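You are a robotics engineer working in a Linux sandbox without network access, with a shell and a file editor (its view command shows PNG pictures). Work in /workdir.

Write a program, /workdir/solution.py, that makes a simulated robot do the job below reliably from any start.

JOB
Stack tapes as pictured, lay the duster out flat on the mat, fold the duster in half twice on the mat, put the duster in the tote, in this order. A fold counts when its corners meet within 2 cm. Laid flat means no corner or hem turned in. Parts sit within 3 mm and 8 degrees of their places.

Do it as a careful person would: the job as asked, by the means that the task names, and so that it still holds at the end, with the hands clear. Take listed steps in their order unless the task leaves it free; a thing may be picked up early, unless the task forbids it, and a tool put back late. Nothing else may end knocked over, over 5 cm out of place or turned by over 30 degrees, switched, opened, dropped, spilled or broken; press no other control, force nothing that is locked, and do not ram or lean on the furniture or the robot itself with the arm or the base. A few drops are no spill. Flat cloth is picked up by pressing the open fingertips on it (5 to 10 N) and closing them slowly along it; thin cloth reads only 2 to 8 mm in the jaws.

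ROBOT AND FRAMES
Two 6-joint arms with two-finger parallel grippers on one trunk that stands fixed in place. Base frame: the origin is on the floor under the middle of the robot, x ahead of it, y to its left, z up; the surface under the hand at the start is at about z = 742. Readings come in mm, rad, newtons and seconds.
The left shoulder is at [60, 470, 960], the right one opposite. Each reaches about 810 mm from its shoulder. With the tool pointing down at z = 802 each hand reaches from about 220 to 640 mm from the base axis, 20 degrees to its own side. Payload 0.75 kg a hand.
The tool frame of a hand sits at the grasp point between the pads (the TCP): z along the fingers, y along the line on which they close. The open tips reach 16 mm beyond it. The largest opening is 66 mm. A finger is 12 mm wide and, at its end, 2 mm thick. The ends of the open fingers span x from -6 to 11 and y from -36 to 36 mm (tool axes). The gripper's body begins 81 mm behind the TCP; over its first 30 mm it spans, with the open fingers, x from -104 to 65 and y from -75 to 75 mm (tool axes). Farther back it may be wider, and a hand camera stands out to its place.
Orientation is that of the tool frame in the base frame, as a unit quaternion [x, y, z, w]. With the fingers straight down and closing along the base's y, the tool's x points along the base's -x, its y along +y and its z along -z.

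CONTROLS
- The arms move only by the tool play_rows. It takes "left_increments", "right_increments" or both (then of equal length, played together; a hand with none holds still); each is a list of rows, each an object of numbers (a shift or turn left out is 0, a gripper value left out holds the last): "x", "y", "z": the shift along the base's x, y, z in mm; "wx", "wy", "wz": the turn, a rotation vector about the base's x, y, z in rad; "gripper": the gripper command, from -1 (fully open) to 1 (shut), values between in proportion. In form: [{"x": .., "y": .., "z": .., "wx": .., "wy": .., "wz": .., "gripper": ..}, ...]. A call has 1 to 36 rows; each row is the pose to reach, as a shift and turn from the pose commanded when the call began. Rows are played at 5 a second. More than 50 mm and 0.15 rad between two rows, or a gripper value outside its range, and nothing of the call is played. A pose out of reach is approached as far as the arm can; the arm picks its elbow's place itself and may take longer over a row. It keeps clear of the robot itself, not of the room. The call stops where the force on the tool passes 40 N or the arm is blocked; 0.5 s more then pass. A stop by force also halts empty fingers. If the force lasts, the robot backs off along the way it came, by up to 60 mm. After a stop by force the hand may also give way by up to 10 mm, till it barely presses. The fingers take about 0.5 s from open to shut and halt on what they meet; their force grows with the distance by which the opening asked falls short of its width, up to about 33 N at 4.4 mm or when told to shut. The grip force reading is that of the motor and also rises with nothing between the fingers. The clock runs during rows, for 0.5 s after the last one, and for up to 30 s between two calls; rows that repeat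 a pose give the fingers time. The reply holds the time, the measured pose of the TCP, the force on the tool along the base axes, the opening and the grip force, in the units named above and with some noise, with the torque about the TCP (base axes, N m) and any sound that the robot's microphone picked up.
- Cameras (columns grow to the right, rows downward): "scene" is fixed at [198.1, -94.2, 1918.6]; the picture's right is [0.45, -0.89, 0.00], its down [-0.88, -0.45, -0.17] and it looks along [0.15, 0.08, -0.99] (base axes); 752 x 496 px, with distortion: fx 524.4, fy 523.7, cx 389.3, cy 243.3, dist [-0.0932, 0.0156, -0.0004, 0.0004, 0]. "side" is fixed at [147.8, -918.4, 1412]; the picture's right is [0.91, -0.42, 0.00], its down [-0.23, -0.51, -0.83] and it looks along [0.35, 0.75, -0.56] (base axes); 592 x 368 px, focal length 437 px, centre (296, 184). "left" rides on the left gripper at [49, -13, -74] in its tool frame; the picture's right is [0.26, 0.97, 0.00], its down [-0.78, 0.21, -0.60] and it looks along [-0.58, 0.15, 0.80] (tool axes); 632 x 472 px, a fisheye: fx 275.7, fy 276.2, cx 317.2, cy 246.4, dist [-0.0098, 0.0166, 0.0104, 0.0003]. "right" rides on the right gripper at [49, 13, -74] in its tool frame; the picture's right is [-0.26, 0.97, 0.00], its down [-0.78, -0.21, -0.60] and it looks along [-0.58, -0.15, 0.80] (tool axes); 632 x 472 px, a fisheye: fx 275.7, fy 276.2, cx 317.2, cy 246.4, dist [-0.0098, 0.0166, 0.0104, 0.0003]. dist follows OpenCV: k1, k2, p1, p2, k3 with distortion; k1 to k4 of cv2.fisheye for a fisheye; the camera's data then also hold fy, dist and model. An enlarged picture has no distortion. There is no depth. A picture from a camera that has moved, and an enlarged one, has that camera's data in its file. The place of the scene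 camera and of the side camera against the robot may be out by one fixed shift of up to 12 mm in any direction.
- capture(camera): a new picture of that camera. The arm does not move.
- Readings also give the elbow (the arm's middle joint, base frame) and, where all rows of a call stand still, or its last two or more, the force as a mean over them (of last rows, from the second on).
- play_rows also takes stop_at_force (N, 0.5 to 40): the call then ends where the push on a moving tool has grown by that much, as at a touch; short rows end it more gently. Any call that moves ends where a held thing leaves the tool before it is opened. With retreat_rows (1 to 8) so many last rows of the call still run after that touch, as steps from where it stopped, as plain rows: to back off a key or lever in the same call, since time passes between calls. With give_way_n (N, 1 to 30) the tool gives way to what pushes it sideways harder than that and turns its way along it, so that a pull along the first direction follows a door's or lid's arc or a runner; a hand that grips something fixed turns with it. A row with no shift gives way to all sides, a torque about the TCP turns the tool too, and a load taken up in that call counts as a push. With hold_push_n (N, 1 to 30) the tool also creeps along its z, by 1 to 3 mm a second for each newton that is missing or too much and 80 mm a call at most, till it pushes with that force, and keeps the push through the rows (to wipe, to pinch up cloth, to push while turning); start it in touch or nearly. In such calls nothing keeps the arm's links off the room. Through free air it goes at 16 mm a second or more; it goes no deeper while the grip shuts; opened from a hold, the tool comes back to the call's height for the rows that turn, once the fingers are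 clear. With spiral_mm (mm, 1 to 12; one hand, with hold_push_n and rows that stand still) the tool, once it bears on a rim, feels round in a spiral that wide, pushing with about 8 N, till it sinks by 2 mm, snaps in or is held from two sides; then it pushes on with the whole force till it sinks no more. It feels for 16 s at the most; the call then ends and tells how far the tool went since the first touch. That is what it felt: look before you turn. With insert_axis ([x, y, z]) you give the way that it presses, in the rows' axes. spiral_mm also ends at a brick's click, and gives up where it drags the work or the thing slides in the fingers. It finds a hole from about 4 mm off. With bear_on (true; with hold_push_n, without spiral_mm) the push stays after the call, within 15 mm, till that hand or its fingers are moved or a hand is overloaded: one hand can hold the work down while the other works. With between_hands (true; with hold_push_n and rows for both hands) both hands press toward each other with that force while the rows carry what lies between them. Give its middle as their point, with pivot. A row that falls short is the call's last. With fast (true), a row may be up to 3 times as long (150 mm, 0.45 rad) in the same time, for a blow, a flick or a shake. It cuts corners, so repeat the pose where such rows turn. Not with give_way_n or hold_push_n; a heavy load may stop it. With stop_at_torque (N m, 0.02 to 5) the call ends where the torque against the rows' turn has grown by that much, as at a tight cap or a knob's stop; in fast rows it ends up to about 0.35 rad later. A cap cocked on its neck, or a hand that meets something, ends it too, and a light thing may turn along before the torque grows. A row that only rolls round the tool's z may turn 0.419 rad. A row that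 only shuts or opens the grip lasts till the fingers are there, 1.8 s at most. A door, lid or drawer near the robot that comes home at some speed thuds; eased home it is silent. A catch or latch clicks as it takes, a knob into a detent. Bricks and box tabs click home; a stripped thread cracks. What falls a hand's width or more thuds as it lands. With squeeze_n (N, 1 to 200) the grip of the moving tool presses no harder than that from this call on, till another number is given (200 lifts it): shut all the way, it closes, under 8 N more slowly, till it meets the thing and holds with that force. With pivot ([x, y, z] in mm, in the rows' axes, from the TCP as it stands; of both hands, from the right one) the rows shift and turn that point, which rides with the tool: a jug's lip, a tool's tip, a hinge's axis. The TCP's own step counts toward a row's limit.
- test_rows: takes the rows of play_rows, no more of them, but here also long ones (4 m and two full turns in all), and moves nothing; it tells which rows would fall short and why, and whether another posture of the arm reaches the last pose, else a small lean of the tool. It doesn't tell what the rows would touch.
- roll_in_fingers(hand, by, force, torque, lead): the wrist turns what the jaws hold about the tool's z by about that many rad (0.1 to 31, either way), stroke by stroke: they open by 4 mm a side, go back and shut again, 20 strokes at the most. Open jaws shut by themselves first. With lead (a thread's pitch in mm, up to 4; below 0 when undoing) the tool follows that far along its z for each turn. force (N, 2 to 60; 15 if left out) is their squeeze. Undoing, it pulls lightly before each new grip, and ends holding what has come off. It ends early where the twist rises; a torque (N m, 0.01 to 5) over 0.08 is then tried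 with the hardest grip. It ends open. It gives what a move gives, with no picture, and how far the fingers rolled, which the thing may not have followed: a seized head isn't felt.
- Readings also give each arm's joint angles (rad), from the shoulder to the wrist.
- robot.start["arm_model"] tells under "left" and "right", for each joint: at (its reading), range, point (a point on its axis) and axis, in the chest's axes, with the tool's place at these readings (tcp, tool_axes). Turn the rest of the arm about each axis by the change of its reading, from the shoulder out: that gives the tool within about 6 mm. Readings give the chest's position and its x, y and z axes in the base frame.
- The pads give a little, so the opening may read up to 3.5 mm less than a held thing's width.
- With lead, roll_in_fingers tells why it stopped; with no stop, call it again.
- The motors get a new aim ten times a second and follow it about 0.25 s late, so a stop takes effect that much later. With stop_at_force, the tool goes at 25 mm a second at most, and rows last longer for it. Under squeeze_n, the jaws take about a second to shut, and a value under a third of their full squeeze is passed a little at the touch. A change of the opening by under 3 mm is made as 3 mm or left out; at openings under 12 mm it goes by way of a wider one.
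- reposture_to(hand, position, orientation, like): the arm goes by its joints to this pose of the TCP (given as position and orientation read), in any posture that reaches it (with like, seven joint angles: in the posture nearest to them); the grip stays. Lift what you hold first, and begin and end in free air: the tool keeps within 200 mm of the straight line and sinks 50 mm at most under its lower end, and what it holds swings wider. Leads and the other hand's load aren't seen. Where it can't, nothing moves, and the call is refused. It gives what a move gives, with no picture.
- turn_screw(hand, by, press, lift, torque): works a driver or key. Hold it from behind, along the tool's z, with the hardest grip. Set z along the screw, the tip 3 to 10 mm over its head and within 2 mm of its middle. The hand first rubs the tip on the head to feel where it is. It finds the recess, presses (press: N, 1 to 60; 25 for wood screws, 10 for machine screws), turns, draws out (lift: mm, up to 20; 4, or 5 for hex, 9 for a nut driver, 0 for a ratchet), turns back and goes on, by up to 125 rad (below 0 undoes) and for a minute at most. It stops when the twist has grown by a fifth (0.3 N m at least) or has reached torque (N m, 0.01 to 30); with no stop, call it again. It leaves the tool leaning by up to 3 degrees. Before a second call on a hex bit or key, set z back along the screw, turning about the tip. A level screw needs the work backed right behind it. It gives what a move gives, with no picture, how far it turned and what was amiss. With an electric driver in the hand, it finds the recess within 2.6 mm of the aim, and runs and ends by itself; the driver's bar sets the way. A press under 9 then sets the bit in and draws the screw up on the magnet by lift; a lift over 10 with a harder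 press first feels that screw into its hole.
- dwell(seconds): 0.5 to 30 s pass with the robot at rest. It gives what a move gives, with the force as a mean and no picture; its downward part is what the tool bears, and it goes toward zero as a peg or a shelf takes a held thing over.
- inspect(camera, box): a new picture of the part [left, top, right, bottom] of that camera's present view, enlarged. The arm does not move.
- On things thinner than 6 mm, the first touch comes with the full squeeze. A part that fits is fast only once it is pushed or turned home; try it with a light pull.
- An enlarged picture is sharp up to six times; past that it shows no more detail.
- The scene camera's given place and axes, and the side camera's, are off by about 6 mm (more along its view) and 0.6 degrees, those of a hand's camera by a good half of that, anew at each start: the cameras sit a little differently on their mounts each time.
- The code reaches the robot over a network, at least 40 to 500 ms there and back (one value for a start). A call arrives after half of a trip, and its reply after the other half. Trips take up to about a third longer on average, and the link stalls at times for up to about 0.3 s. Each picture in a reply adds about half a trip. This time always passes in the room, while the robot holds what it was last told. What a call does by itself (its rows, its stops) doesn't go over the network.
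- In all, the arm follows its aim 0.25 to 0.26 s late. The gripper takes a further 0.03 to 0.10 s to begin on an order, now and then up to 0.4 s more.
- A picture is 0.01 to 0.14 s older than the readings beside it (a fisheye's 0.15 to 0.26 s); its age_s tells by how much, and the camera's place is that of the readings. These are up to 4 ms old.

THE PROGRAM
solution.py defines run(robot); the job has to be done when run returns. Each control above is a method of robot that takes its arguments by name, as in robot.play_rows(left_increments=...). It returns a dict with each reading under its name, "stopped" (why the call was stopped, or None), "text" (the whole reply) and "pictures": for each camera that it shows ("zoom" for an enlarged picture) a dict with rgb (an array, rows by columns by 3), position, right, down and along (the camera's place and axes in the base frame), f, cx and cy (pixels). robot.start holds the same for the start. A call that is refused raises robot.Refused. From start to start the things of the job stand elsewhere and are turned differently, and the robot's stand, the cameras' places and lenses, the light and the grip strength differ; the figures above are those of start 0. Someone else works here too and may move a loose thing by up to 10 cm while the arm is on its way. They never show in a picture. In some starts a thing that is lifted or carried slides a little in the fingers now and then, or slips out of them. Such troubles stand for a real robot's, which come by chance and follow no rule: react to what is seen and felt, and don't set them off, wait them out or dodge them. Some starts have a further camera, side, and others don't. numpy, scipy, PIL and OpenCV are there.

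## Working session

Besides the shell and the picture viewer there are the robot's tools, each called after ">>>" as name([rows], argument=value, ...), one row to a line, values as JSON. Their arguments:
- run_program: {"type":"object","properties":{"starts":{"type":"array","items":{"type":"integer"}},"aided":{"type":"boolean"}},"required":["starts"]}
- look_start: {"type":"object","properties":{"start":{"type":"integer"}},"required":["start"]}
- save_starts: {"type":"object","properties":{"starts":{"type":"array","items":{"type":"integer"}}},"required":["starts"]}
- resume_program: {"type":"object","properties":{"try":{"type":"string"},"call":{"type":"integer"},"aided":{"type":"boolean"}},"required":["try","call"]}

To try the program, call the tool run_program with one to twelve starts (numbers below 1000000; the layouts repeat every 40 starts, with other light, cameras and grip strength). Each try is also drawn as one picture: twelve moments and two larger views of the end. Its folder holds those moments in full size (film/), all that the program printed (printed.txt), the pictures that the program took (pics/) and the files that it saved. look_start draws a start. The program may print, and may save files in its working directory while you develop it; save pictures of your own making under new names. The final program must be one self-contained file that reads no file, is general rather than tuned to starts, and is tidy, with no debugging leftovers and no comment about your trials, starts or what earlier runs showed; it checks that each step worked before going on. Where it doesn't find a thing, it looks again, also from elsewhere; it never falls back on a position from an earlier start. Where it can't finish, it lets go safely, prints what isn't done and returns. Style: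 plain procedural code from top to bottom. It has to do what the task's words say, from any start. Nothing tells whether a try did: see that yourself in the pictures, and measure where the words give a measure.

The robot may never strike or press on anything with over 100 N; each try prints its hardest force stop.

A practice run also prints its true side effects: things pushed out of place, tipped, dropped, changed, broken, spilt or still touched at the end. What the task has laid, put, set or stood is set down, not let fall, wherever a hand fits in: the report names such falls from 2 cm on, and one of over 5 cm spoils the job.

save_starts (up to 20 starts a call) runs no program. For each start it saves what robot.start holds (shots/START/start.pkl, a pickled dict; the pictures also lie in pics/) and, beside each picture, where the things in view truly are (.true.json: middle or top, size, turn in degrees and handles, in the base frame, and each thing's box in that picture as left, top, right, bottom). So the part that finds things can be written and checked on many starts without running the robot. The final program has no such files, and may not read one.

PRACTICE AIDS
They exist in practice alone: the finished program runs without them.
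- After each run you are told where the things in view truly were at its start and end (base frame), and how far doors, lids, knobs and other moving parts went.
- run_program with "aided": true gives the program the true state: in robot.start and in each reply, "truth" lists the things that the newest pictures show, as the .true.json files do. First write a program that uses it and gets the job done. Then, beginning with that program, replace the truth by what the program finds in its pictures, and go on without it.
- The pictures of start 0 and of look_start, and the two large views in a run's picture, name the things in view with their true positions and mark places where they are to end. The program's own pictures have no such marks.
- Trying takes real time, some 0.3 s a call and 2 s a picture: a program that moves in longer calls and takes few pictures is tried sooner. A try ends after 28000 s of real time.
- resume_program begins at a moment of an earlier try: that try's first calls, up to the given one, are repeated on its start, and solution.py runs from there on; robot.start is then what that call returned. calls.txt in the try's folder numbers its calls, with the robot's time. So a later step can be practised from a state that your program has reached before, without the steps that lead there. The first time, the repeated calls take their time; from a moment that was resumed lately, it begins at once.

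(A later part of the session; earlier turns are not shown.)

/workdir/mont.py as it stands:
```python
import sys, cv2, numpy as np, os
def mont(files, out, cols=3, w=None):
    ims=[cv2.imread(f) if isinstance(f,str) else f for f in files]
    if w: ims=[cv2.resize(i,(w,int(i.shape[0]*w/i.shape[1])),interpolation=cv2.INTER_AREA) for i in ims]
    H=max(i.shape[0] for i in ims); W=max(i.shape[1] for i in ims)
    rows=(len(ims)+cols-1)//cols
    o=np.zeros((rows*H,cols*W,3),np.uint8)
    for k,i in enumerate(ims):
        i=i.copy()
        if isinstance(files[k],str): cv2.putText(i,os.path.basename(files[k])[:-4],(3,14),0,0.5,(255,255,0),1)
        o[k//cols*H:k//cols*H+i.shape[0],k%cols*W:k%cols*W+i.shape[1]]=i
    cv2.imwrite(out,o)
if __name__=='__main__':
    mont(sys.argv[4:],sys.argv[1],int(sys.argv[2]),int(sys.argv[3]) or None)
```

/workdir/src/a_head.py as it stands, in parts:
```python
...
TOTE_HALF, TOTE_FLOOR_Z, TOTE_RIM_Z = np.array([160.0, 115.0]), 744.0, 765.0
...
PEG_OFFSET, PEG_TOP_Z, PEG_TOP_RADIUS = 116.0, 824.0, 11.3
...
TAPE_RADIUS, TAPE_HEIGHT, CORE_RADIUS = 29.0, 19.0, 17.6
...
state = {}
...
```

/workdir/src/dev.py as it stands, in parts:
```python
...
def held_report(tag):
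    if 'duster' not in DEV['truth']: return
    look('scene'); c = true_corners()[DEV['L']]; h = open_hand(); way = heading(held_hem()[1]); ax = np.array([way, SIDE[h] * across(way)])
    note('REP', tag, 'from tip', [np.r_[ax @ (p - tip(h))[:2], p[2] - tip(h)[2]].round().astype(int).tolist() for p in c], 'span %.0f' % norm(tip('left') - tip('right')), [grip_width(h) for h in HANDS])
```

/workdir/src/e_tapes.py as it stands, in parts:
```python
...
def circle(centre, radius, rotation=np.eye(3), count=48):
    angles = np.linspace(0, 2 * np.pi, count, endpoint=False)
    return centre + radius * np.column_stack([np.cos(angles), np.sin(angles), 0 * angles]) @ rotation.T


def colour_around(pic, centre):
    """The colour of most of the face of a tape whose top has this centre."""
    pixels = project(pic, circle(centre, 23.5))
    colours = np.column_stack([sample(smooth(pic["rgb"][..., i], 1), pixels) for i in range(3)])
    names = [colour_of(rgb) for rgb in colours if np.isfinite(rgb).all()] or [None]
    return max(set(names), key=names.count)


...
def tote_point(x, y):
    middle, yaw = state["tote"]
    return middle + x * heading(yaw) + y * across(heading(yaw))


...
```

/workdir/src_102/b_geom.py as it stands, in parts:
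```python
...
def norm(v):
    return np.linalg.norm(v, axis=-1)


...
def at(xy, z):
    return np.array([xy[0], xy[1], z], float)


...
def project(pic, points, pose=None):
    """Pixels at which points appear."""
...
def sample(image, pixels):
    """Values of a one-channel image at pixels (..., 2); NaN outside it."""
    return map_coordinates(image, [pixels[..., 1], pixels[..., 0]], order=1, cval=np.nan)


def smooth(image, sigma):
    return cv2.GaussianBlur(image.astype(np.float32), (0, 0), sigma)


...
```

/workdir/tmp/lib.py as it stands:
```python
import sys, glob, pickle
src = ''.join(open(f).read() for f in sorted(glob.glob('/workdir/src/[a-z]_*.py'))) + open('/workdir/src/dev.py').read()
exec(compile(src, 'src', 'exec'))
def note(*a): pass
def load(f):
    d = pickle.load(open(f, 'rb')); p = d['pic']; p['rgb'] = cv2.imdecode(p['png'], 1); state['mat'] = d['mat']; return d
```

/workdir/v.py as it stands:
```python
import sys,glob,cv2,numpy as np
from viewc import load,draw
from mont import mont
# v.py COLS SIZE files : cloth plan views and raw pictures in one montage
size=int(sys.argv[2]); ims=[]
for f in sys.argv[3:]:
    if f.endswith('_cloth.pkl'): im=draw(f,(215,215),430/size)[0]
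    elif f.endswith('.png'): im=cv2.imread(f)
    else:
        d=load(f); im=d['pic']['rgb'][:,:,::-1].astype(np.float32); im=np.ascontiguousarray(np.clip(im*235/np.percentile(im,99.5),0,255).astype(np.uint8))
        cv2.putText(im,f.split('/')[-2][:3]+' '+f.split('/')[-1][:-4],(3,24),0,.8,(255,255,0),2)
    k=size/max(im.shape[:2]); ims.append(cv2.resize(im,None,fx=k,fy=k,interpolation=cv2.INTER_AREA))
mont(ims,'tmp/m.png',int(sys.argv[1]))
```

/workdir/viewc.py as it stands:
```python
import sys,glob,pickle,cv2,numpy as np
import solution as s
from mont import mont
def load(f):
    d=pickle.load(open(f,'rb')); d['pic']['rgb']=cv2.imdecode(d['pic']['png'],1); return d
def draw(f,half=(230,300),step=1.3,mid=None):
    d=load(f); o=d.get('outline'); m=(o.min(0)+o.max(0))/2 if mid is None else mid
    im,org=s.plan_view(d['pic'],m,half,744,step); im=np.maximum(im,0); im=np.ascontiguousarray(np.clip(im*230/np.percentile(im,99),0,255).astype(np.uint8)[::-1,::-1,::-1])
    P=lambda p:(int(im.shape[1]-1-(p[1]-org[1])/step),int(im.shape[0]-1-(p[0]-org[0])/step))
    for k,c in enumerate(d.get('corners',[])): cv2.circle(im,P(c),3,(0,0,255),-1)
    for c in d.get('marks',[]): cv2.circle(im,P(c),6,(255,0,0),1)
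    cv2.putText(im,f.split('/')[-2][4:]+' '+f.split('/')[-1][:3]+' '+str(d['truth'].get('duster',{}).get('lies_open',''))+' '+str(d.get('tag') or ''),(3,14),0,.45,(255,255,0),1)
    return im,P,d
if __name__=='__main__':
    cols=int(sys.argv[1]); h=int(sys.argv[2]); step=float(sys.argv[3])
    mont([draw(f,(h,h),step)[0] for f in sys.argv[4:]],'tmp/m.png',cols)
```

```bash
cd /workdir && cat src/b_geom.py src/c_arm.py
```

```text
# ---------------------------------------------------------------- geometry

def unit(v):
    v = np.asarray(v, float)
    return v / np.maximum(np.linalg.norm(v, axis=-1, keepdims=True), 1e-9)


def norm(v):
    return np.linalg.norm(v, axis=-1)


def turn(rotvec):
    return cv2.Rodrigues(np.asarray(rotvec, float))[0]


def turn_between(start, end):
    return Rotation.from_matrix(end @ start.T).as_rotvec()


def wrap(angle, period=2 * np.pi):
    return (angle + period / 2) % period - period / 2


def bearing(v):
    return np.arctan2(v[1], v[0])


def heading(yaw):
    return np.array([np.cos(yaw), np.sin(yaw)])


def across(v):
    """The plane vector turned a quarter turn to the left."""
    return np.array([-v[1], v[0]])


def at(xy, z):
    return np.array([xy[0], xy[1], z], float)


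def tool(yaw, lean=0.0, toward=None):
    """Fingers pointing down and closing across the bearing yaw, then leaned toward a bearing (yaw if none)."""
    upright = np.column_stack([at(-heading(yaw), 0), at(across(heading(yaw)), 0), -UP])
    return turn(at(-lean * across(heading(yaw if toward is None else toward)), 0)) @ upright


def tilt_of(rotation):
    """The rotation vector by which a tool leans from pointing straight down."""
    axis = np.cross(-UP, rotation[:, 2])
    return unit(axis) * np.arctan2(norm(axis), -rotation[2, 2])


def yaw_of(rotation):
    """The yaw of a tool rotation once its lean is taken out."""
    return bearing(-(turn(-tilt_of(rotation)) @ rotation)[:2, 0])


def tip_pose(point, rotation):
    """The tool pose that has its fingertips at point."""
    return np.asarray(point, float) - rotation @ TIP, rotation


def line(start, end, count):
    return list(np.linspace(start, end, count + 1)[1:])


def blend(start, end, share):
    return (start[0] + share * (end[0] - start[0]),
            turn(share * turn_between(start[1], end[1])) @ start[1])


# ---------------------------------------------------------------- cameras

def given_pose(pic):
    u, _, v = np.linalg.svd(np.column_stack([pic["right"], pic["down"], pic["along"]]))
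    return np.array(pic["position"], float), u @ v


def project(pic, points, pose=None):
    """Pixels at which points appear."""
    place, axes = pose or pic["pose"]
    x, y, z = ((np.atleast_2d(points) - place) @ axes).T
    if pic.get("model") == "fisheye":
        radius = np.maximum(np.hypot(x, y), 1e-9)
        angle = np.arctan2(radius, z)
        scale = angle * np.polyval(np.r_[pic["dist"][::-1], 1], angle ** 2) / radius
        x, y = x * scale, y * scale
    else:
        x, y = x / np.maximum(z, 1), y / np.maximum(z, 1)
        if "dist" in pic:
            k1, k2, p1, p2, k3 = pic["dist"]
            r2 = np.minimum(x * x + y * y, 2.0)
            scale = 1 + r2 * (k1 + r2 * (k2 + r2 * k3))
            x, y = (x * scale + 2 * p1 * x * y + p2 * (r2 + 2 * x * x),
                    y * scale + 2 * p2 * x * y + p1 * (r2 + 2 * y * y))
    return np.column_stack([pic["f"] * x + pic["cx"], pic.get("fy", pic["f"]) * y + pic["cy"]])


def sample(image, pixels):
    """Values of a one-channel image at pixels (..., 2); NaN outside it."""
    return map_coordinates(image, [pixels[..., 1], pixels[..., 0]], order=1, cval=np.nan)


def smooth(image, sigma):
    return cv2.GaussianBlur(image.astype(np.float32), (0, 0), sigma)


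def plan_view(pic, middle, half, z, step):
    """The picture redrawn on the level z: rows run along x, columns along y, step mm a pixel.

    Returns the colours (negative where the picture ends) and the place of pixel (0, 0)."""
    half = np.broadcast_to(half, 2)
    origin = np.asarray(middle, float)[:2] - half
    x, y = np.meshgrid(*[origin[i] + step * np.arange(int(2 * half[i] / step) + 1) for i in (0, 1)], indexing="ij")
    pixels = project(pic, np.column_stack([x.ravel(), y.ravel(), np.full(x.size, z)]))
    pixels = pixels.reshape(*x.shape, 2).astype(np.float32)
    colours = cv2.remap(pic["rgb"].astype(np.float32), pixels, None, cv2.INTER_LINEAR, borderValue=(-1, -1, -1))
    return colours, origin


def edge_normals(pic, points, tangents, outward, pose):
    """Pixels of points on an edge and the picture's unit normals there, pointing outward."""
    pixels = project(pic, points, pose)
    along = unit(project(pic, points + 0.1 * tangents, pose) - pixels)
    normals = np.column_stack([along[:, 1], -along[:, 0]])
    sense = np.sign(((project(pic, points + 0.1 * outward, pose) - pixels) * normals).sum(1))
    return pixels, normals * sense[:, None]


def strongest_steps(pixels, normals, width, strength):
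    """Where, within width pixels along each normal, strength(lines of pixels) peaks, and how high."""
    offsets = np.arange(-width - 3, width + 3.01, 0.5)
    score = np.nan_to_num(strength(pixels[:, None] + offsets[None, :, None] * normals[:, None]))
    best = np.clip(score.argmax(1), 1, score.shape[1] - 2)
    before, peak, after = (score[np.arange(len(best)), best + i] for i in (-1, 0, 1))
    shift = np.clip(0.5 * (before - after) / np.minimum(before - 2 * peak + after, -1e-6), -1, 1)
    return pixels + (offsets[6:-6][best] + 0.5 * shift)[:, None] * normals, peak


def rise(values):
    """The growth over one pixel along the lines that strongest_steps samples."""
    return values[:, 7:-5] - values[:, 5:-7]


def edge_misfit(pic, edge, pose):
    points, pixels, normals = edge
    return ((project(pic, points, pose) - pixels) * normals).sum(1)


def look(camera):
    """A new picture, with the camera's calibrated pose under "pose"."""
    pic = dict(state["robot"].capture(camera=camera)["pictures"][camera])
    if camera in HANDS:
        pic["given"], pic["read"] = given_pose(pic), read_pose(camera)
        pic["joints"] = joint_axes(camera, pic["read"])
        pic["pose"] = hand_camera_pose(pic, state["errors"][camera])
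    else:
        pic["pose"] = state.get("scene_pose") or given_pose(pic)
    return pic


def look_closely(middle, radius):
    """An enlarged scene picture of all that lies within radius of the point middle."""
    scene = state["scene"]
    ring = [middle + at(radius * heading(a), 0) for a in np.linspace(0, 2 * np.pi, 16)]
    pixels = project(scene, np.array(ring))
    size = scene["rgb"].shape[1::-1]
    box = np.r_[np.clip(pixels.min(0), 0, size), np.clip(pixels.max(0), 0, size)]
    pic = dict(state["robot"].inspect(camera="scene", box=[int(v) for v in box])["pictures"]["zoom"])
    pic["pose"] = state["scene_pose"]
    return pic


# ---------------------------------------------------------------- the arms

def read_pose(hand):
    reading = state["reading"]
    return (np.array(reading[hand + "_position"], float),
            Rotation.from_quat(reading[hand + "_orientation"]).as_matrix())


def grip_width(hand):
    return state["reading"][hand + "_grip_width"]


def upper_arm_angles(hand, pose):
    """Wrist place from the shoulder and the upper arm's angle over the level, elbow up."""
    wrist = pose[0] - WRIST_TO_TCP * pose[1][:, 2] - state["shoulder"][hand]
    span = norm(wrist)
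    bend = np.arccos(np.clip((UPPER_ARM ** 2 + span ** 2 - FOREARM ** 2) / (2 * UPPER_ARM * span), -1, 1))
    return wrist, np.arcsin(wrist[2] / span) + bend


def joint_axes(hand, pose):
    """A point on each joint's axis and the axis, from the shoulder out."""
    shoulder = state["shoulder"][hand]
    wrist, slope = upper_arm_angles(hand, pose)
    out = unit(wrist[:2])
    level = at(across(out), 0)
    elbow = UPPER_ARM * at(np.cos(slope) * out, np.sin(slope))
    forearm = unit(wrist - elbow)
    pitch = unit(np.cross(forearm, pose[1][:, 2]) + 0.01 * level)
    return [(shoulder, UP), (shoulder, level), (shoulder + elbow, level), (shoulder + wrist, forearm),
            (shoulder + wrist, pitch * np.sign(pitch @ level)), (shoulder + wrist, pose[1][:, 2])]


def arm_error(joints, errors):
    """The rigid move (rotation, shift) from where the hand is read to where it is.

    errors: six joint offsets, the turn and shift of the arm's foot, the shift and turn of the camera."""
    rotation, shift = np.eye(3), np.zeros(3)
    turns = [(point, axis * angle) for (point, axis), angle in zip(joints, errors[:6])]
    for point, rotvec in turns[::-1] + [(joints[0][0], errors[6:9])]:
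        step = turn(rotvec)
        rotation, shift = step @ rotation, step @ (shift - point) + point
    return rotation, shift + errors[9:12]


def mounted(pose, errors):
    return pose[0] + pose[1] @ errors[12:15], pose[1] @ turn(errors[15:18])


def hand_camera_pose(pic, errors):
    rotation, shift = arm_error(pic["joints"], errors)
    place, axes = mounted(pic["given"], errors)
    return rotation @ place + shift, rotation @ axes


def where(hand):
    """The hand's true pose."""
    pose = read_pose(hand)
    rotation, shift = arm_error(joint_axes(hand, pose), state["errors"][hand])
    return rotation @ pose[0] + shift, rotation @ pose[1]


def tip(hand):
    place, rotation = where(hand)
    return place + rotation @ TIP


def as_read(hand, pose):
    """What the motors read when the hand is truly at pose."""
    guess = pose
    for _ in range(2):
        rotation, shift = arm_error(joint_axes(hand, guess), state["errors"][hand])
        guess = rotation.T @ (pose[0] - shift), rotation.T @ pose[1]
    return guess


def stretch_left(wrist):
    """How much farther the wrist may go from the shoulder with the elbow still safely bent."""
    return 588 - 0.1 * max(0.0, wrist[2]) - norm(wrist)


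def in_reach(hand, pose, spare=0.0):
    wrist, slope = upper_arm_angles(hand, as_read(hand, pose))
    return 170 < norm(wrist[:2]) and stretch_left(wrist) > spare and slope > 0.19


def clear_of_body(pose):
    """Whether the gripper keeps clear of the plate on which the arms stand."""
    points = pose[0] + GRIPPER_HULL @ pose[1].T
    return not ((points[:, 0] < BODY_FRONT_X + 18) & (points[:, 2] < BODY_TOP_Z + 12)).any()


def outward(hand, point):
    """The bearing of point from the hand's shoulder."""
    return bearing(np.asarray(point)[:2] - state["shoulder"][hand][:2])


def least_lean(hand, point, yaw, toward=None, most=0.8, spare=0.0):
    """The smallest lean with which the fingertips reach point, or None."""
    for lean in np.arange(0, most + 0.01, 0.04):
        if in_reach(hand, tip_pose(point, tool(yaw, lean, toward)), spare):
            return lean
    return None


def leaning(hand, point, rotation):
    """The pose with the fingertips at point in this rotation, leaned outward as far as it takes to reach."""
    axis = at(-across(heading(outward(hand, point))), 0)
    for lean in np.arange(0, 1.3, 0.04):
        pose = tip_pose(point, turn(lean * axis) @ rotation)
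        if in_reach(hand, pose, 4):
            break
    return pose


def reaching(hand, point, yaw=None, lean=0.0):
    """The pose with the fingertips at point that leans outward by lean, or by as much more as it takes."""
    toward = outward(hand, point)
    return leaning(hand, point, tool(toward if yaw is None else yaw, lean, toward))


# ---------------------------------------------------------------- moving

def grip_value(width):
    return float(np.clip(1 - 2 * width / OPENING, -1, 1))


def bent(hand, pose):
    """The read pose, drawn in where it would stretch the elbow straight."""
    wrist = upper_arm_angles(hand, pose)[0]
    return pose[0] + min(0.0, stretch_left(wrist) + 2) * unit(wrist), pose[1]


def bend_elbow(hand):
    """Bend an elbow that has sunk straight, from where the arm can follow no rows."""
    place, rotation = read_pose(hand)
    wrist = upper_arm_angles(hand, (place, rotation))[0]
    joints = list(state["reading"][hand + "_joint angles"])
    note('ELBOW', hand, joints)  # DEV
    joints[3] = 1.0
    goal = place + (stretch_left(wrist) - 25) * unit(wrist) + 50 * UP
    try:
        state["reading"] = state["robot"].reposture_to(hand=hand, position=goal.tolist(), like=joints,
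                                                       orientation=Rotation.from_matrix(rotation).as_quat().tolist())
    except state["robot"].Refused as refusal:
        print("The %s elbow stays straight:" % hand, refusal)
    state["aim"][hand] = read_pose(hand)


def play(paths, widths=None, **options):
    """Play the paths (hand: one true pose a row). widths: hand: opening, one for all rows or one a row."""
    count = len(next(iter(paths.values())))
    rows = []
    for index in range(count):
        last = rows[-1][1] if rows else state["aim"]
        poses = {hand: bent(hand, as_read(hand, path[index])) for hand, path in paths.items()}
        parts = 1 + int(max(max(norm(poses[hand][0] - last[hand][0]) / 49, norm(turn_between(last[hand][1], poses[hand][1])) / 0.147)
                            for hand in paths))
        rows += [(index, {hand: blend(last[hand], poses[hand], (part + 1) / parts) for hand in paths}) for part in range(parts)]
    for first in range(0, len(rows), 36):
        arguments = {hand + "_increments": [] for hand in paths}
        for index, poses in rows[first:first + 36]:
            for hand, pose in poses.items():
                place, rotation = state["aim"][hand]
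                row = dict(zip(("x", "y", "z", "wx", "wy", "wz"), np.r_[pose[0] - place, turn_between(rotation, pose[1])].tolist()))
                if widths and hand in widths:
                    row["gripper"] = grip_value(np.broadcast_to(widths[hand], count)[index])
                arguments[hand + "_increments"].append(row)
        state["reading"] = state["robot"].play_rows(**arguments, **options)
        stopped = state["reading"]["stopped"] or "out of reach" in state["reading"]["text"]
        for hand in paths:
            state["aim"][hand] = read_pose(hand) if stopped or "hold_push_n" in options else poses[hand]
        straight = [hand for hand in paths if state["reading"][hand + "_joint angles"][3] < 0.3]
        for hand in straight:
            bend_elbow(hand)
        if stopped or straight:
            return False
    return True


def aimed(hand):
    """The true pose that the hand was last sent to."""
    pose = state["aim"][hand]
    rotation, shift = arm_error(joint_axes(hand, pose), state["errors"][hand])
    return rotation @ pose[0] + shift, rotation @ pose[1]


def move(routes, step=35.0, rest=0, widths=None, **options):
    """Take the hands through their poses (hand: list of poses) together, step mm a row at most.

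    The wrist turns the way that keeps it off its end stops."""
    def spelled_out(hand, pose):
        ahead = outward(hand, pose[0])
        return np.r_[pose[0], tilt_of(pose[1]), ahead + wrap(yaw_of(pose[1]) - ahead)]

    paths = {hand: [spelled_out(hand, aimed(hand))] for hand in routes}
    for leg in range(max(len(route) for route in routes.values())):
        ends = {hand: spelled_out(hand, route[min(leg, len(route) - 1)]) for hand, route in routes.items()}
        ways = [ends[hand] - paths[hand][-1] for hand in routes]
        count = int(max(max(norm(way[:3]) / step, norm(way[3:]) / 0.12) for way in ways)) + 1
        for hand in routes:
            paths[hand] += line(paths[hand][-1], ends[hand], count)
    return play({hand: [(row[:3], turn(row[3:6]) @ tool(row[6])) for row in path[1:] + path[-1:] * rest]
                 for hand, path in paths.items()}, widths, **options)


def trust_reading(hand, share=1.0):
    """Take the hand's present lag behind its command as lasting, so that the next move makes up for it."""
    state["aim"][hand] = blend(state["aim"][hand], read_pose(hand), share)


def settle(poses, tolerance=1.5, height_tolerance=4.0, tries=4):
    """Correct the hands (hand: pose) until friction leaves them close to these poses."""
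    for _ in range(tries):
        off = {hand: where(hand)[0] - pose[0] for hand, pose in poses.items()}
        late = [hand for hand in poses if norm(off[hand][:2]) > tolerance or abs(off[hand][2]) > height_tolerance]
        if not late:
            break
        for hand in late:
            trust_reading(hand)
        move({hand: [poses[hand]] for hand in late}, rest=1)


def set_grip(widths, rows=2, **options):
    return play({hand: [aimed(hand)] * rows for hand in widths}, widths, **options)


def raised(pose, height):
    return pose[0] + height * UP, pose[1]


def parked(hand):
    """A pose beside the work, out of the scene camera's way."""
    return np.array([300.0, 540.0 * SIDE[hand] - 40, 1000.0]), tool(0.0)


def park(hands=HANDS):
    routes = {}
    for hand in hands:
        place, rotation = aimed(hand)
        if norm(place - parked(hand)[0]) > 40:
            over = place + rotation @ TIP
            clear = reaching(hand, at(over, max(over[2], 890)), yaw_of(rotation))
            routes[hand] = [clear, parked(hand)]
    close = norm(tip("left") - tip("right")) < 420
    for group in [[hand] for hand in sorted(routes, key=lambda hand: tip(hand)[0])] if close else [list(routes)] * bool(routes):
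        move({hand: routes[hand] for hand in group}, step=45, widths={hand: OPENING for hand in group})
        for hand in group:
            trust_reading(hand, 0.7)
```

```bash
cd /workdir && ls runs/104_start164/pics | grep -E "zoom|scene" | head -16; ls runs/104_start165/pics | grep -E "zoom|scene" | head -12; head -8 runs/104_start165/notes.txt | cut -c1-160
```

```text
000_scene.json
000_scene.png
002_scene.json
002_scene.png
003_zoom.json
003_zoom.png
037_scene.json
037_scene.png
038_zoom.json
038_zoom.png
039_scene.json
039_scene.png
040_zoom.json
040_zoom.png
041_scene.json
041_scene.png
000_scene.json
000_scene.png
004_scene.json
004_scene.png
005_zoom.json
005_zoom.png
038_scene.json
038_scene.png
039_zoom.json
039_zoom.png
040_scene.json
040_scene.png
[30 48s 50r] frame shift [-9.8  2.3  0. ]
[38 52s 59r] pick left red [363.  138.4 760. ] [362.6 138.  760. ] twist 0.00 lean 0.04
[40 56s 61r] round tape [363.6 136.9 745. ] left tip [362.8 137.3 743.9] lag [-0.7  0.5 -1.1] [ 0.1  0.1 -0.2] F [-1.2, 1.3, 5.2] w 66.1 gf 0.1
[43 59s 66r] held left 2 [4.5 0.4 0.7] 1.0 [0.65, 0.65]
[44 61s 67r] lowered -0.1 left tip [336.2 -12.2 745.7] lag [-1.1  2.4  1.5] [ 0.2  0.3 -0.1] F [-6.7, 13.5, 2.3] w 56.2 gf 24.0
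[49 72s 75r] pick right red [338.2 -15.  761. ] [335.4 -11.4 760. ] twist 0.00 lean 0.00
[52 76s 78r] round tape [336.1 -10.1 745. ] right tip [336.2  -9.6 746.6] lag [0.  0.4 1.6] [ 0.  -0.1 -0.1] F [-2.5, -6.3, 1.9] w 66.1 gf 0.0
[55 82s 86r] held right 3 [ 7.2 -0.4  1.9] -0.5 [0.81, 0.81, 0.81]
```

```bash
cd /workdir && python3 v.py 2 500 runs/104_start164/pics/038_zoom.png runs/104_start165/pics/039_zoom.png runs/104_start164/pics/040_zoom.png runs/104_start164/pics/042_zoom.png
```

```text
(no output)
```

View /workdir/tmp/m.png

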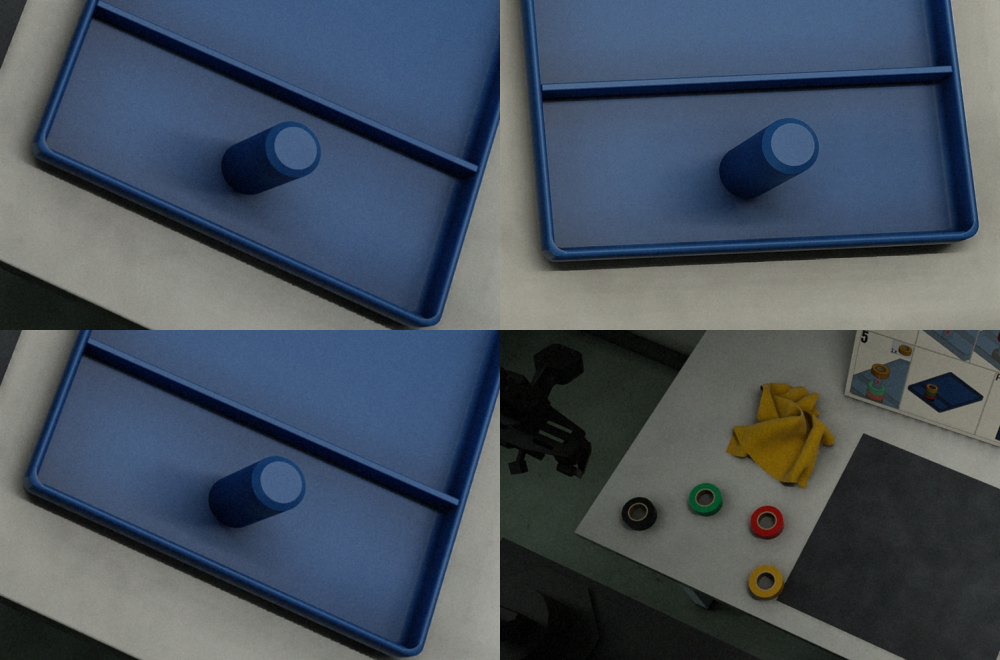

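```bash
cd /workdir && cat > tmp/an9.py <<'E'
exec(open('/workdir/tmp/lib.py').read())
import json, os
def jpic(f):
    p=json.load(open(f[:-4]+'.json')); p['rgb']=cv2.imread(f)[...,::-1].copy(); return p
rows=[]
for d in sorted(glob.glob('/workdir/runs/09[4-9]_*')+glob.glob('/workdir/runs/10*_*')):
    ss=sorted(glob.glob(d+'/*_state.pkl'))
    if not ss or not os.path.exists(d+'/notes.txt') or 'over peg' not in open(d+'/notes.txt').read(): continue
    st=pickle.load(open(ss[0],'rb'))[0]; state.update(st)
    out=[]
    for f in sorted(glob.glob(d+'/pics/*_zoom.png'))[1:22]:
        p=json.load(open(f[:-4]+'.json')); p['pose']=st['scene_pose']
        tops=[at(tote_point(-PEG_OFFSET,0),TOTE_FLOOR_Z+(l+1)*TAPE_HEIGHT) for l in range(4)]
        if not 2000<p['f']<6000: continue
        p['rgb']=cv2.imread(f)[...,::-1].copy(); h,w=p['rgb'].shape[:2]
        off=[norm(project(p,t)[0]-(w/2,h/2)) for t in tops]; l=int(np.argmin(off))
        if off[l]>12: continue
        def ring(r): return np.nanmedian(np.column_stack([sample(smooth(p['rgb'][...,i],1),project(p,circle(tops[l],r))) for i in range(3)]),0)
        a,b=ring(23.5),ring(39)
        out.append('%d%s%.2f'%(l,(colour_around(p,tops[l]) or '-')[:3],a[2]/b[2]))
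    print(os.path.basename(d),' '.join(out))
E
python3 tmp/an9.py | tail -50
```

```text
094_start42 0blu0.98 0bla0.55 2bla0.52 2red0.43 3red0.54 3red0.54 3gre0.88 3gre0.88 3yel0.54
094_start44 0blu0.94 0bla0.95 1bla0.97 1red1.03 2red1.12 2gre1.49 3gre1.38 3yel1.26
094_start46 0blu0.92 0bla0.80 1bla0.91 1bla0.93 1red0.91 2red0.98 2gre1.32 3gre1.37 3yel1.19
094_start50 0blu0.94 0bla0.96 1bla1.01 1red1.10 2red1.20 2gre1.59 3gre1.29 3yel1.10
094_start51 1blu0.96 1blu0.96 0blu0.89 1bla0.87 2bla0.88 2red0.92 2red0.91 2gre1.29 3gre1.31 3gre1.31 3yel1.16
094_start53 0blu0.93 0bla0.73 1bla0.90 1red0.98 2red0.80 2gre1.16 3gre1.08 3yel0.85
094_start54 0blu0.95 0blu0.96 0bla0.92 1bla0.97 1red1.07 2red1.08 2gre1.50 3gre1.30 3yel1.13
094_start55 0blu0.93 0bla0.79 1bla0.84 1red1.02 2red0.91 2gre1.34 3gre1.09 3gre1.10 3yel0.93
094_start56 0blu0.94 0bla0.91 1bla0.89 1red0.99 2red1.06 2gre1.49 3gre1.37 3yel1.24
094_start57 0blu0.94 0bla0.98 1bla1.00 1red1.08 2red1.14 2red1.13 2gre1.51 3gre1.34 3yel1.15
094_start58 0blu0.92 0bla0.94 1bla0.94 1red1.04 2red1.13 2gre1.51 3gre1.36 3yel1.23
094_start59 0bla0.99 1bla1.02 1red1.07 2red1.14 3yel1.17
102_start80 0blu0.96 0bla0.89 1bla0.95 1red1.09 1red1.10 2gre1.54 2gre1.52 2gre1.53 3yel1.06
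102_start81 0blu0.94 0bla0.96 1bla0.99 1bla1.00 1bla0.99 1red1.06 2red1.16 2gre1.58 3gre1.25 3gre1.25 3yel1.06
102_start83 0blu0.95 0bla0.94 1bla0.94 1red1.04 2red1.04 2gre1.44 3gre1.22 3gre1.23 3yel1.04
102_start84 0blu0.93 0blu0.93 0bla0.97 1bla1.00 1red1.09 2red1.19 2gre1.51 3gre1.31 3yel1.17
102_start85 0blu0.93 0blu0.91 0bla0.79 1bla0.96 1red0.95 2red0.99 2gre1.30 3gre1.20 3yel1.00
102_start86 0blu0.89 0blu0.90 0bla0.86 1bla0.95 1red1.05 2red1.09 2red1.07 2red1.08 2gre1.51 3gre1.21 3yel1.00
102_start87 0blu0.95 0bla0.92 1bla0.94 1red0.99 2red1.05 2gre1.37 3gre1.36 3yel1.17
102_start88 0blu0.94 0blu0.93 0bla0.92 1bla0.97 1bla0.94 1red1.03 2red1.04 2gre1.35 3gre1.40 3yel1.24
102_start92 0blu0.95 0bla0.94 1bla1.01 1bla1.01 1red1.11 2red1.21 2red1.18 2gre1.60 3gre1.31 3gre1.30 3gre1.30
102_start93 0blu0.94 0bla0.94 1bla1.00 1red1.02 2red1.03 2gre1.37 3gre1.46 3yel1.28
102_start97 0blu0.95 0bla0.98 1bla1.00 1bla0.99 1bla0.99 1red1.08 2red1.11 2red1.14 2gre1.48 3gre1.31 3gre1.29
103_start121 0blu0.91 0bla0.96 1bla1.00 1red1.12 2red1.18 2gre1.54 3gre1.31 3yel1.17
103_start122 0blu0.94 0bla0.73 1bla0.80 1red0.92 2red0.75 2red0.74 2red0.74 2gre1.18 3gre1.01 3yel0.82
103_start123 0blu1.01 0bla0.38 1bla0.39 1red0.42 2red0.35 2gre0.94 3gre0.77 3yel0.34
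103_start124 0blu0.90 0bla0.85 1bla0.88 1bla0.88 1red1.04 2red0.96 2gre1.35 3gre1.12 3yel0.90
103_start125 0blu0.97 0blu0.97 0bla0.90 1bla0.94 1red1.13 2red0.97 2gre1.32 3gre1.22 3yel1.06
103_start126 0blu0.96 0blu0.95 0blu0.96 0bla0.97 1bla1.00 1red1.10 2red1.16 2gre1.51 3gre1.30 3gre1.30 3yel1.14
103_start127 0blu0.94 0blu0.95 0bla0.96 1bla1.01 1bla1.01 1red1.10 2red1.15 2gre1.55 3gre1.32 3yel1.15
103_start129 0blu0.94 0bla0.25 1bla0.24 1red0.28 2red0.22 2gre0.83 3gre0.69 3yel0.23
103_start130 0blu1.01 0bla0.38 1bla0.37 1red0.40 2red0.36 2gre0.87 3gre0.82 3yel0.35
103_start133 0blu1.01 0blu0.99 0bla0.34 1bla0.34 1red0.35 2red0.32 2gre0.83 3gre0.77 3yel0.32
103_start137 0blu0.93 0blu0.94 0bla0.94 1bla0.97 1red1.00 2red1.06 2gre1.40 3gre1.46 3yel1.30
104_start120 0blu0.97 0bla0.92 1bla0.93 1red0.98 2red1.08 2gre1.39 3gre1.32 3yel1.11
104_start161 0blu0.95 0bla0.87 1bla0.84 1bla0.85 1red0.90 2red0.88 2gre1.23 3gre1.28 3yel1.11
104_start162 0blu0.91 0bla0.94 1bla0.93 1bla0.92 1red1.00 2red1.09 2gre1.43 3gre1.49 3gre1.45 3yel1.32
104_start163 0blu0.94 0bla0.93 1bla0.99 1bla0.99 1red1.10 2red1.10 2gre1.48 3gre1.28 3yel1.10
104_start164 0bla0.94 1bla1.03 1bla1.04 1red0.93 2red0.95 2gre1.25 3bla0.93 3yel0.88
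104_start165 0bla0.95 1bla1.00 1red0.97 2red1.05 2gre1.24 3bla1.08 3yel0.98
104_start166 0blu0.92 0bla0.93 1bla0.95 1bla0.95 1red1.00 2red1.05 2red1.05 2gre1.35 3gre1.41 3yel1.25
104_start167 0blu0.97 0bla0.92 1bla0.95 1red1.07 2red0.98 2gre1.33 3gre1.17 3yel1.04
104_start168 0blu0.96 0bla0.91 1bla0.92 1red1.00 2red1.05 2gre1.47 3gre1.24 3yel1.04
104_start171 0blu0.93 0bla0.97 1bla1.00 1bla0.99 1red1.11 2red1.12 2gre1.45 3gre1.30 3yel1.15
104_start175 0blu0.90 0bla0.78 1bla0.86 1red1.03 2red1.08 2gre1.58 3gre1.20 3yel1.06
104_start177 0blu0.95 0bla0.94 1bla0.90 1bla0.89 1red0.96 2red0.99 2gre1.28 3gre1.39 3yel1.20
```

```bash
cd /workdir && for f in runs/10[234]_*/notes.txt; do if grep -q "REP END" $f; then echo $f; grep -E "REP (F2|held \(|END|NUD)|NUDGE|SEEN" $f | grep -B7 -A5 "REP END" | grep -vE "^--" | sed -E 's/^\[[0-9]+ [0-9]+s [0-9]+r\] //' | grep -E "REP|NUDGE" | cut -c1-100; fi; done
```

```text
runs/102_start83/notes.txt
REP F2 (  7  -5  1) ( 15   6  0) ( 11   2  3) z1 1 all 17 at [-48.  83.]
REP held (  3  -6  2) ( 11   5  0) (  3   2  4) z1 1 all 13 at [-50.  82.]
REP END (  1  -3  7) ( 14  -0  6) (  4  -1 10) z1 7 all 14 at [ 118. -402.]
runs/103_start133/notes.txt
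REP F2 (  3  -3  1) (  9   3  4) (  7  -0 11) z1 0 all 13 at [-41. -84.]
REP F2 (  5  -6  2) ( 22   2  0) ( 16  -3  3) z1 0 all 22 at [-56. -73.]
REP held (  6  -5  1) ( 22   2  0) ( 10  -3  4) z1 0 all 22 at [-55. -74.]
REP END ( -1  -3  4) ( 12   3  2) (  1   1  6) z1 2 all 14 at [ -37. -406.]
NUDGE [ 6.6 -4.8]
REP NUD ( -1  -3  4) ( 13   3  2) (  7   0  5) z1 2 all 15 at [ -36. -407.]
runs/104_start120/notes.txt
REP F2 (  6   2  1) (  9   3  9) (  2  -1 17) z1 0 all 17 at [-19. -55.]
REP F2 ( -2   0  4) (  4   2  6) ( -6   5  8) z1 3 all 11 at [-19. -77.]
REP held (  4   1  3) ( 12   2  4) (  1   7  9) z1 1 all 13 at [-20. -76.]
REP END ( -7  11  3) (  9  10  2) ( -8  24  3) z1 3 all 25 at [ -17. -411.]
runs/104_start161/notes.txt
REP F2 (  2  -1  3) (  2   2  4) ( -6   4 10) z1 1 all 11 at [-47. -71.]
REP held ( -1  -1  3) (  0   2  5) (-10   5 10) z1 1 all 14 at [-47. -71.]
REP END ( -6   1  6) ( -3   1  8) (-16   8 12) z1 2 all 20 at [ -26. -417.]
NUDGE [ 7.4 -7.7]
REP NUD ( -3  -1  5) (  0  -1  7) ( -7   2 13) z1 2 all 13 at [ -25. -417.]
runs/104_start165/notes.txt
REP F2 ( -4  -4  1) (-97 -126  3) (  0  -5 15) z1 0 all 159 at [-20. -59.]
REP held (  3  -3  0) (-88 -126  5) (  9 -10 11) z1 0 all 154 at [-20. -59.]
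REP END ( -8  -0  4) (-31 -95  5) (-11   5  9) z1 2 all 102 at [ -23. -418.]
NUDGE [  6. -10.]
REP NUD ( -4  -1  4) (-31 -95  4) ( -8   4 10) z1 2 all 102 at [ -22. -418.]
runs/104_start166/notes.txt
REP F2 (  4 -11  0) (  9  12  7) (-17  -8 17) z1 1 all 34 at [-62.  94.]
REP held (  4 -11  1) (  8  10  6) (-18 -10 17) z1 0 all 34 at [-66.  91.]
REP END ( 12 -24  2) ( 25 -12  6) (  2 -23 22) z1 8 all 30 at [ 115. -393.]
NUDGE [-6.5  2.6]
REP NUD (  8 -25  2) ( 19 -11  7) (-12 -28 26) z1 7 all 40 at [ 116. -390.]
runs/104_start175/notes.txt
REP F2 (  4   1  3) ( 17  -6  3) ( 12  -8  9) z1 0 all 18 at [-42. -82.]
REP held ( 10   2  3) ( 22  -7  2) ( 19  -9  8) z1 0 all 23 at [-42. -82.]
REP END ( -6   9  6) ( 12  -3  3) (  2  -1 11) z1 2 all 22 at [ -31. -404.]
REP F2 (  7  -2  3) ( 13   1  5) ( -1   3 12) z1 0 all 16 at [-58. -72.]
NUDGE [11.3 -2.7]
REP NUD (  8  -1  1) ( 17   7  1) ( 18   3  7) z1 0 all 20 at [-58. -72.]
REP held ( 11  -0  1) ( 18   7  0) ( 12   7  8) z1 0 all 19 at [-58. -72.]
REP END ( 12  -1  3) ( 24  -6  3) ( 11  -4 10) z1 2 all 25 at [ -50. -394.]
NUDGE [ 6.7 -3.3]
REP NUD ( 19  -5  3) ( 31 -11  2) ( 22  -7  9) z1 2 all 33 at [ -50. -394.]
```

```bash
cd /workdir && for f in runs/104_*/notes.txt; do echo ${f:14:3}; grep -E "REP (F1|F2|held [0-9]|low from)|hold " $f | sed -E 's/^\[[0-9]+ [0-9]+s [0-9]+r\] //' | grep -vE "^hold" | sed -E 's/REP //; s/ +/ /g; s/\.//g; s/from tip //; s/ at \[.*//; s/span.*\[/w [/' | cut -c1-130; done
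```

```text
120
F1 2-1 [6 2] z [1 2] 3-4 [13 -8] z [0 2] pairs 6 15
held 28 [[289, 18, -37], [295, 20, -36], [-1, 17, 10], [-3, 13, 6]] w [21, 24]
low [[16, 14, -15], [23, 14, -13], [1, 17, 11], [0, 13, 7]] w [21, 24]
F2 ( 6 2 1) ( 9 3 9) ( 2 -1 17) z1 0 all 17
F1 2-1 [ 2 -1] z [5 7] 3-4 [ 7 -2] z [ 8 12] pairs 3 8
held 28 [[288, 39, -32], [290, 39, -30], [-3, 16, 10], [-4, 14, 6]] w [18, 27]
low [[19, 17, -12], [16, 16, -7], [1, 16, 10], [-1, 14, 7]] w [18, 27]
F2 ( -2 0 4) ( 4 2 6) ( -6 5 8) z1 3 all 11
161
F1 2-1 [ 2 -3] z [ 1 11] 3-4 [ 4 -3] z [2 6] pairs 10 6
held 32 [[292, 14, -35], [293, 11, -25], [-1, 16, 7], [-2, 19, -1]] w [26, 26]
low [[18, 16, -14], [20, 13, -10], [2, 15, 5], [-1, 18, 1]] w [25, 30]
F2 ( 2 -1 3) ( 2 2 4) ( -6 4 10) z1 1 all 11
162
F1 2-1 [0 2] z [5 8] 3-4 [16 -8] z [4 3] pairs 4 18
held 32 [[277, 32, -31], [279, 35, -29], [-1, 3, 1], [-1, 12, -3]] w [14, 21]
low [[17, 12, -16], [23, 12, -14], [1, 3, 1], [2, 12, -3]] w [13, 22]
F2 ( 5 0 5) ( -6 -10 14) (-15 3 8) z1 3 all 20
163
F1 2-1 [-2 3] z [0 3] 3-4 [ 3 -9] z [ 0 10] pairs 4 14
F1 2-1 [ 0 -5] z [0 3] 3-4 [ 3 -8] z [0 2] pairs 6 9
164
F1 2-1 [11 -3] z [0 4] 3-4 [ 17 -10] z [13 2] pairs 12 23
held 32 [[287, 16, -36], [290, 22, -35], [-1, 10, 2], [-3, 15, 9]] w [21, 29]
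low [[15, 7, -15], [16, 15, -13], [0, 10, 2], [-2, 14, 9]] w [21, 31]
F2 ( -0 9 1) ( -7 0 8) ( 4 1 8) z1 0 all 13
F1 2-1 [ 6 -0] z [7 9] 3-4 [ 2 -0] z [3 9] pairs 6 6
held 32 [[277, 26, -22], [282, 26, -20], [-3, 3, 15], [-2, 13, 2]] w [26, 26]
low [[16, 15, -10], [19, 14, -7], [0, 4, 15], [0, 13, 2]] w [26, 26]
F2 ( 4 -0 7) ( 12 -1 10) ( -5 -0 11) z1 5 all 18
165
F1 2-1 [14 4] z [ 9 10] 3-4 [11 -4] z [0 8] pairs 14 14
held 28 [[282, 2, -27], [295, 7, -26], [-2, 7, 6], [-19, 0, -36]] w [31, 13]
low [[-3, 6, -9], [9, 9, -6], [0, 7, 7], [-93, -103, -6]] w [31, 13]
F2 ( 13 3 5) ( 22 9 1) (-86 -114 6) z1 6 all 163
F1 2-1 [12 -5] z [ 0 12] 3-4 [ 3 -4] z [3 8] pairs 18 7
held 28 [[281, -8, -31], [293, -11, -21], [-10, -4, 2], [0, 12, -2]] w [23, 09]
held 34 [[294, -10, -38], [291, -14, -36], [-6, -10, 2], [-2, 6, 11]] w [23, 20]
low [[14, 15, -13], [10, 11, -12], [-71, -120, -11], [0, 7, 11]] w [23, 20]
F2 ( -4 -4 1) (-97 -126 3) ( 0 -5 15) z1 0 all 159
166
F1 2-1 [ 1 -11] z [2 2] 3-4 [4 4] z [ 0 20] pairs 11 21
held 32 [[279, 56, -29], [280, 44, -29], [-3, 21, 3], [-3, 15, -11]] w [27, 20]
low [[16, 17, -10], [18, 5, -12], [-2, 20, 3], [-8, 14, -2]] w [27, 20]
F2 ( 4 -11 0) ( 9 12 7) (-17 -8 17) z1 1 all 34
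167
F1 2-1 [ 6 -3] z [3 9] 3-4 [14 4] z [0 6] pairs 9 15
held 32 [[277, 47, -25], [273, 49, -23], [-4, 3, 11], [-4, 14, 3]] w [19, 29]
low [[17, 17, -13], [15, 19, -12], [0, 4, 11], [0, 14, 2]] w [19, 29]
F2 ( -2 2 1) ( 5 2 8) ( -5 -4 11) z1 1 all 12
F1 2-1 [-3 -1] z [ 0 13] 3-4 [9 8] z [ 0 26] pairs 13 29
held 32 [[274, 57, -29], [267, 56, -22], [-3, 29, 27], [-2, 17, -4]] w [34, 34]
low [[18, 22, -14], [10, 27, -12], [6, 30, 24], [-2, 17, -3]] w [36, 34]
F2 ( -5 5 2) ( 13 13 0) (-19 -9 24) z1 0 all 45
168
F1 2-1 [ 7 -4] z [0 8] 3-4 [ 4 -1] z [ 5 13] pairs 11 9
held 40 [[279, 20, -35], [281, 18, -28], [-7, 6, 15], [-20, 1, -19]] w [26, 85]
171
F1 2-1 [ 3 -2] z [11 10] 3-4 [11 4] z [3 0] pairs 4 12
held 32 [[285, 18, -21], [291, 15, -24], [-3, 14, 11], [-23, 2, -26]] w [21, 17]
low [[9, 16, -9], [12, 12, -9], [0, 14, 11], [-113, -109, 10]] w [21, 17]
F2 ( 6 -3 5) ( 15 1 11) (-107 -136 20) z1 6 all 184
F1 2-1 [ 6 -3] z [6 5] 3-4 [14 -1] z [10 6] pairs 7 14
held 32 [[287, 21, -31], [290, 19, -31], [-3, 10, 9], [-23, 10, -14]] w [23, 21]
low [[14, 16, -10], [18, 15, -10], [1, 9, 9], [-100, -104, 3]] w [23, 21]
F2 ( 5 -2 5) ( -1 -2 18) (-112 -124 17) z1 4 all 169
175
F1 2-1 [ 6 -4] z [ 0 10] 3-4 [ 6 -4] z [0 6] pairs 12 9
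held 28 [[293, 5, -32], [297, 3, -22], [-2, 9, 9], [-1, 17, -1]] w [18, 21]
low [[8, 18, -16], [11, 17, -11], [0, 8, 9], [1, 18, -1]] w [18, 21]
F2 ( 4 1 3) ( 17 -6 3) ( 12 -8 9) z1 0 all 18
F1 2-1 [10 -3] z [ 0 11] 3-4 [ 6 -3] z [ 0 17] pairs 15 18
held 28 [[272, 42, -35], [282, 40, -24], [-3, 11, 8], [-1, 14, -3]] w [20, 20]
low [[9, 15, -15], [17, 12, -11], [1, 11, 8], [1, 13, -3]] w [20, 20]
F2 ( 7 -2 3) ( 13 1 5) ( -1 3 12) z1 0 all 16
177
F1 2-1 [ -7 -15] z [ 3 17] 3-4 [-10 -10] z [17 2] pairs 21 21
```

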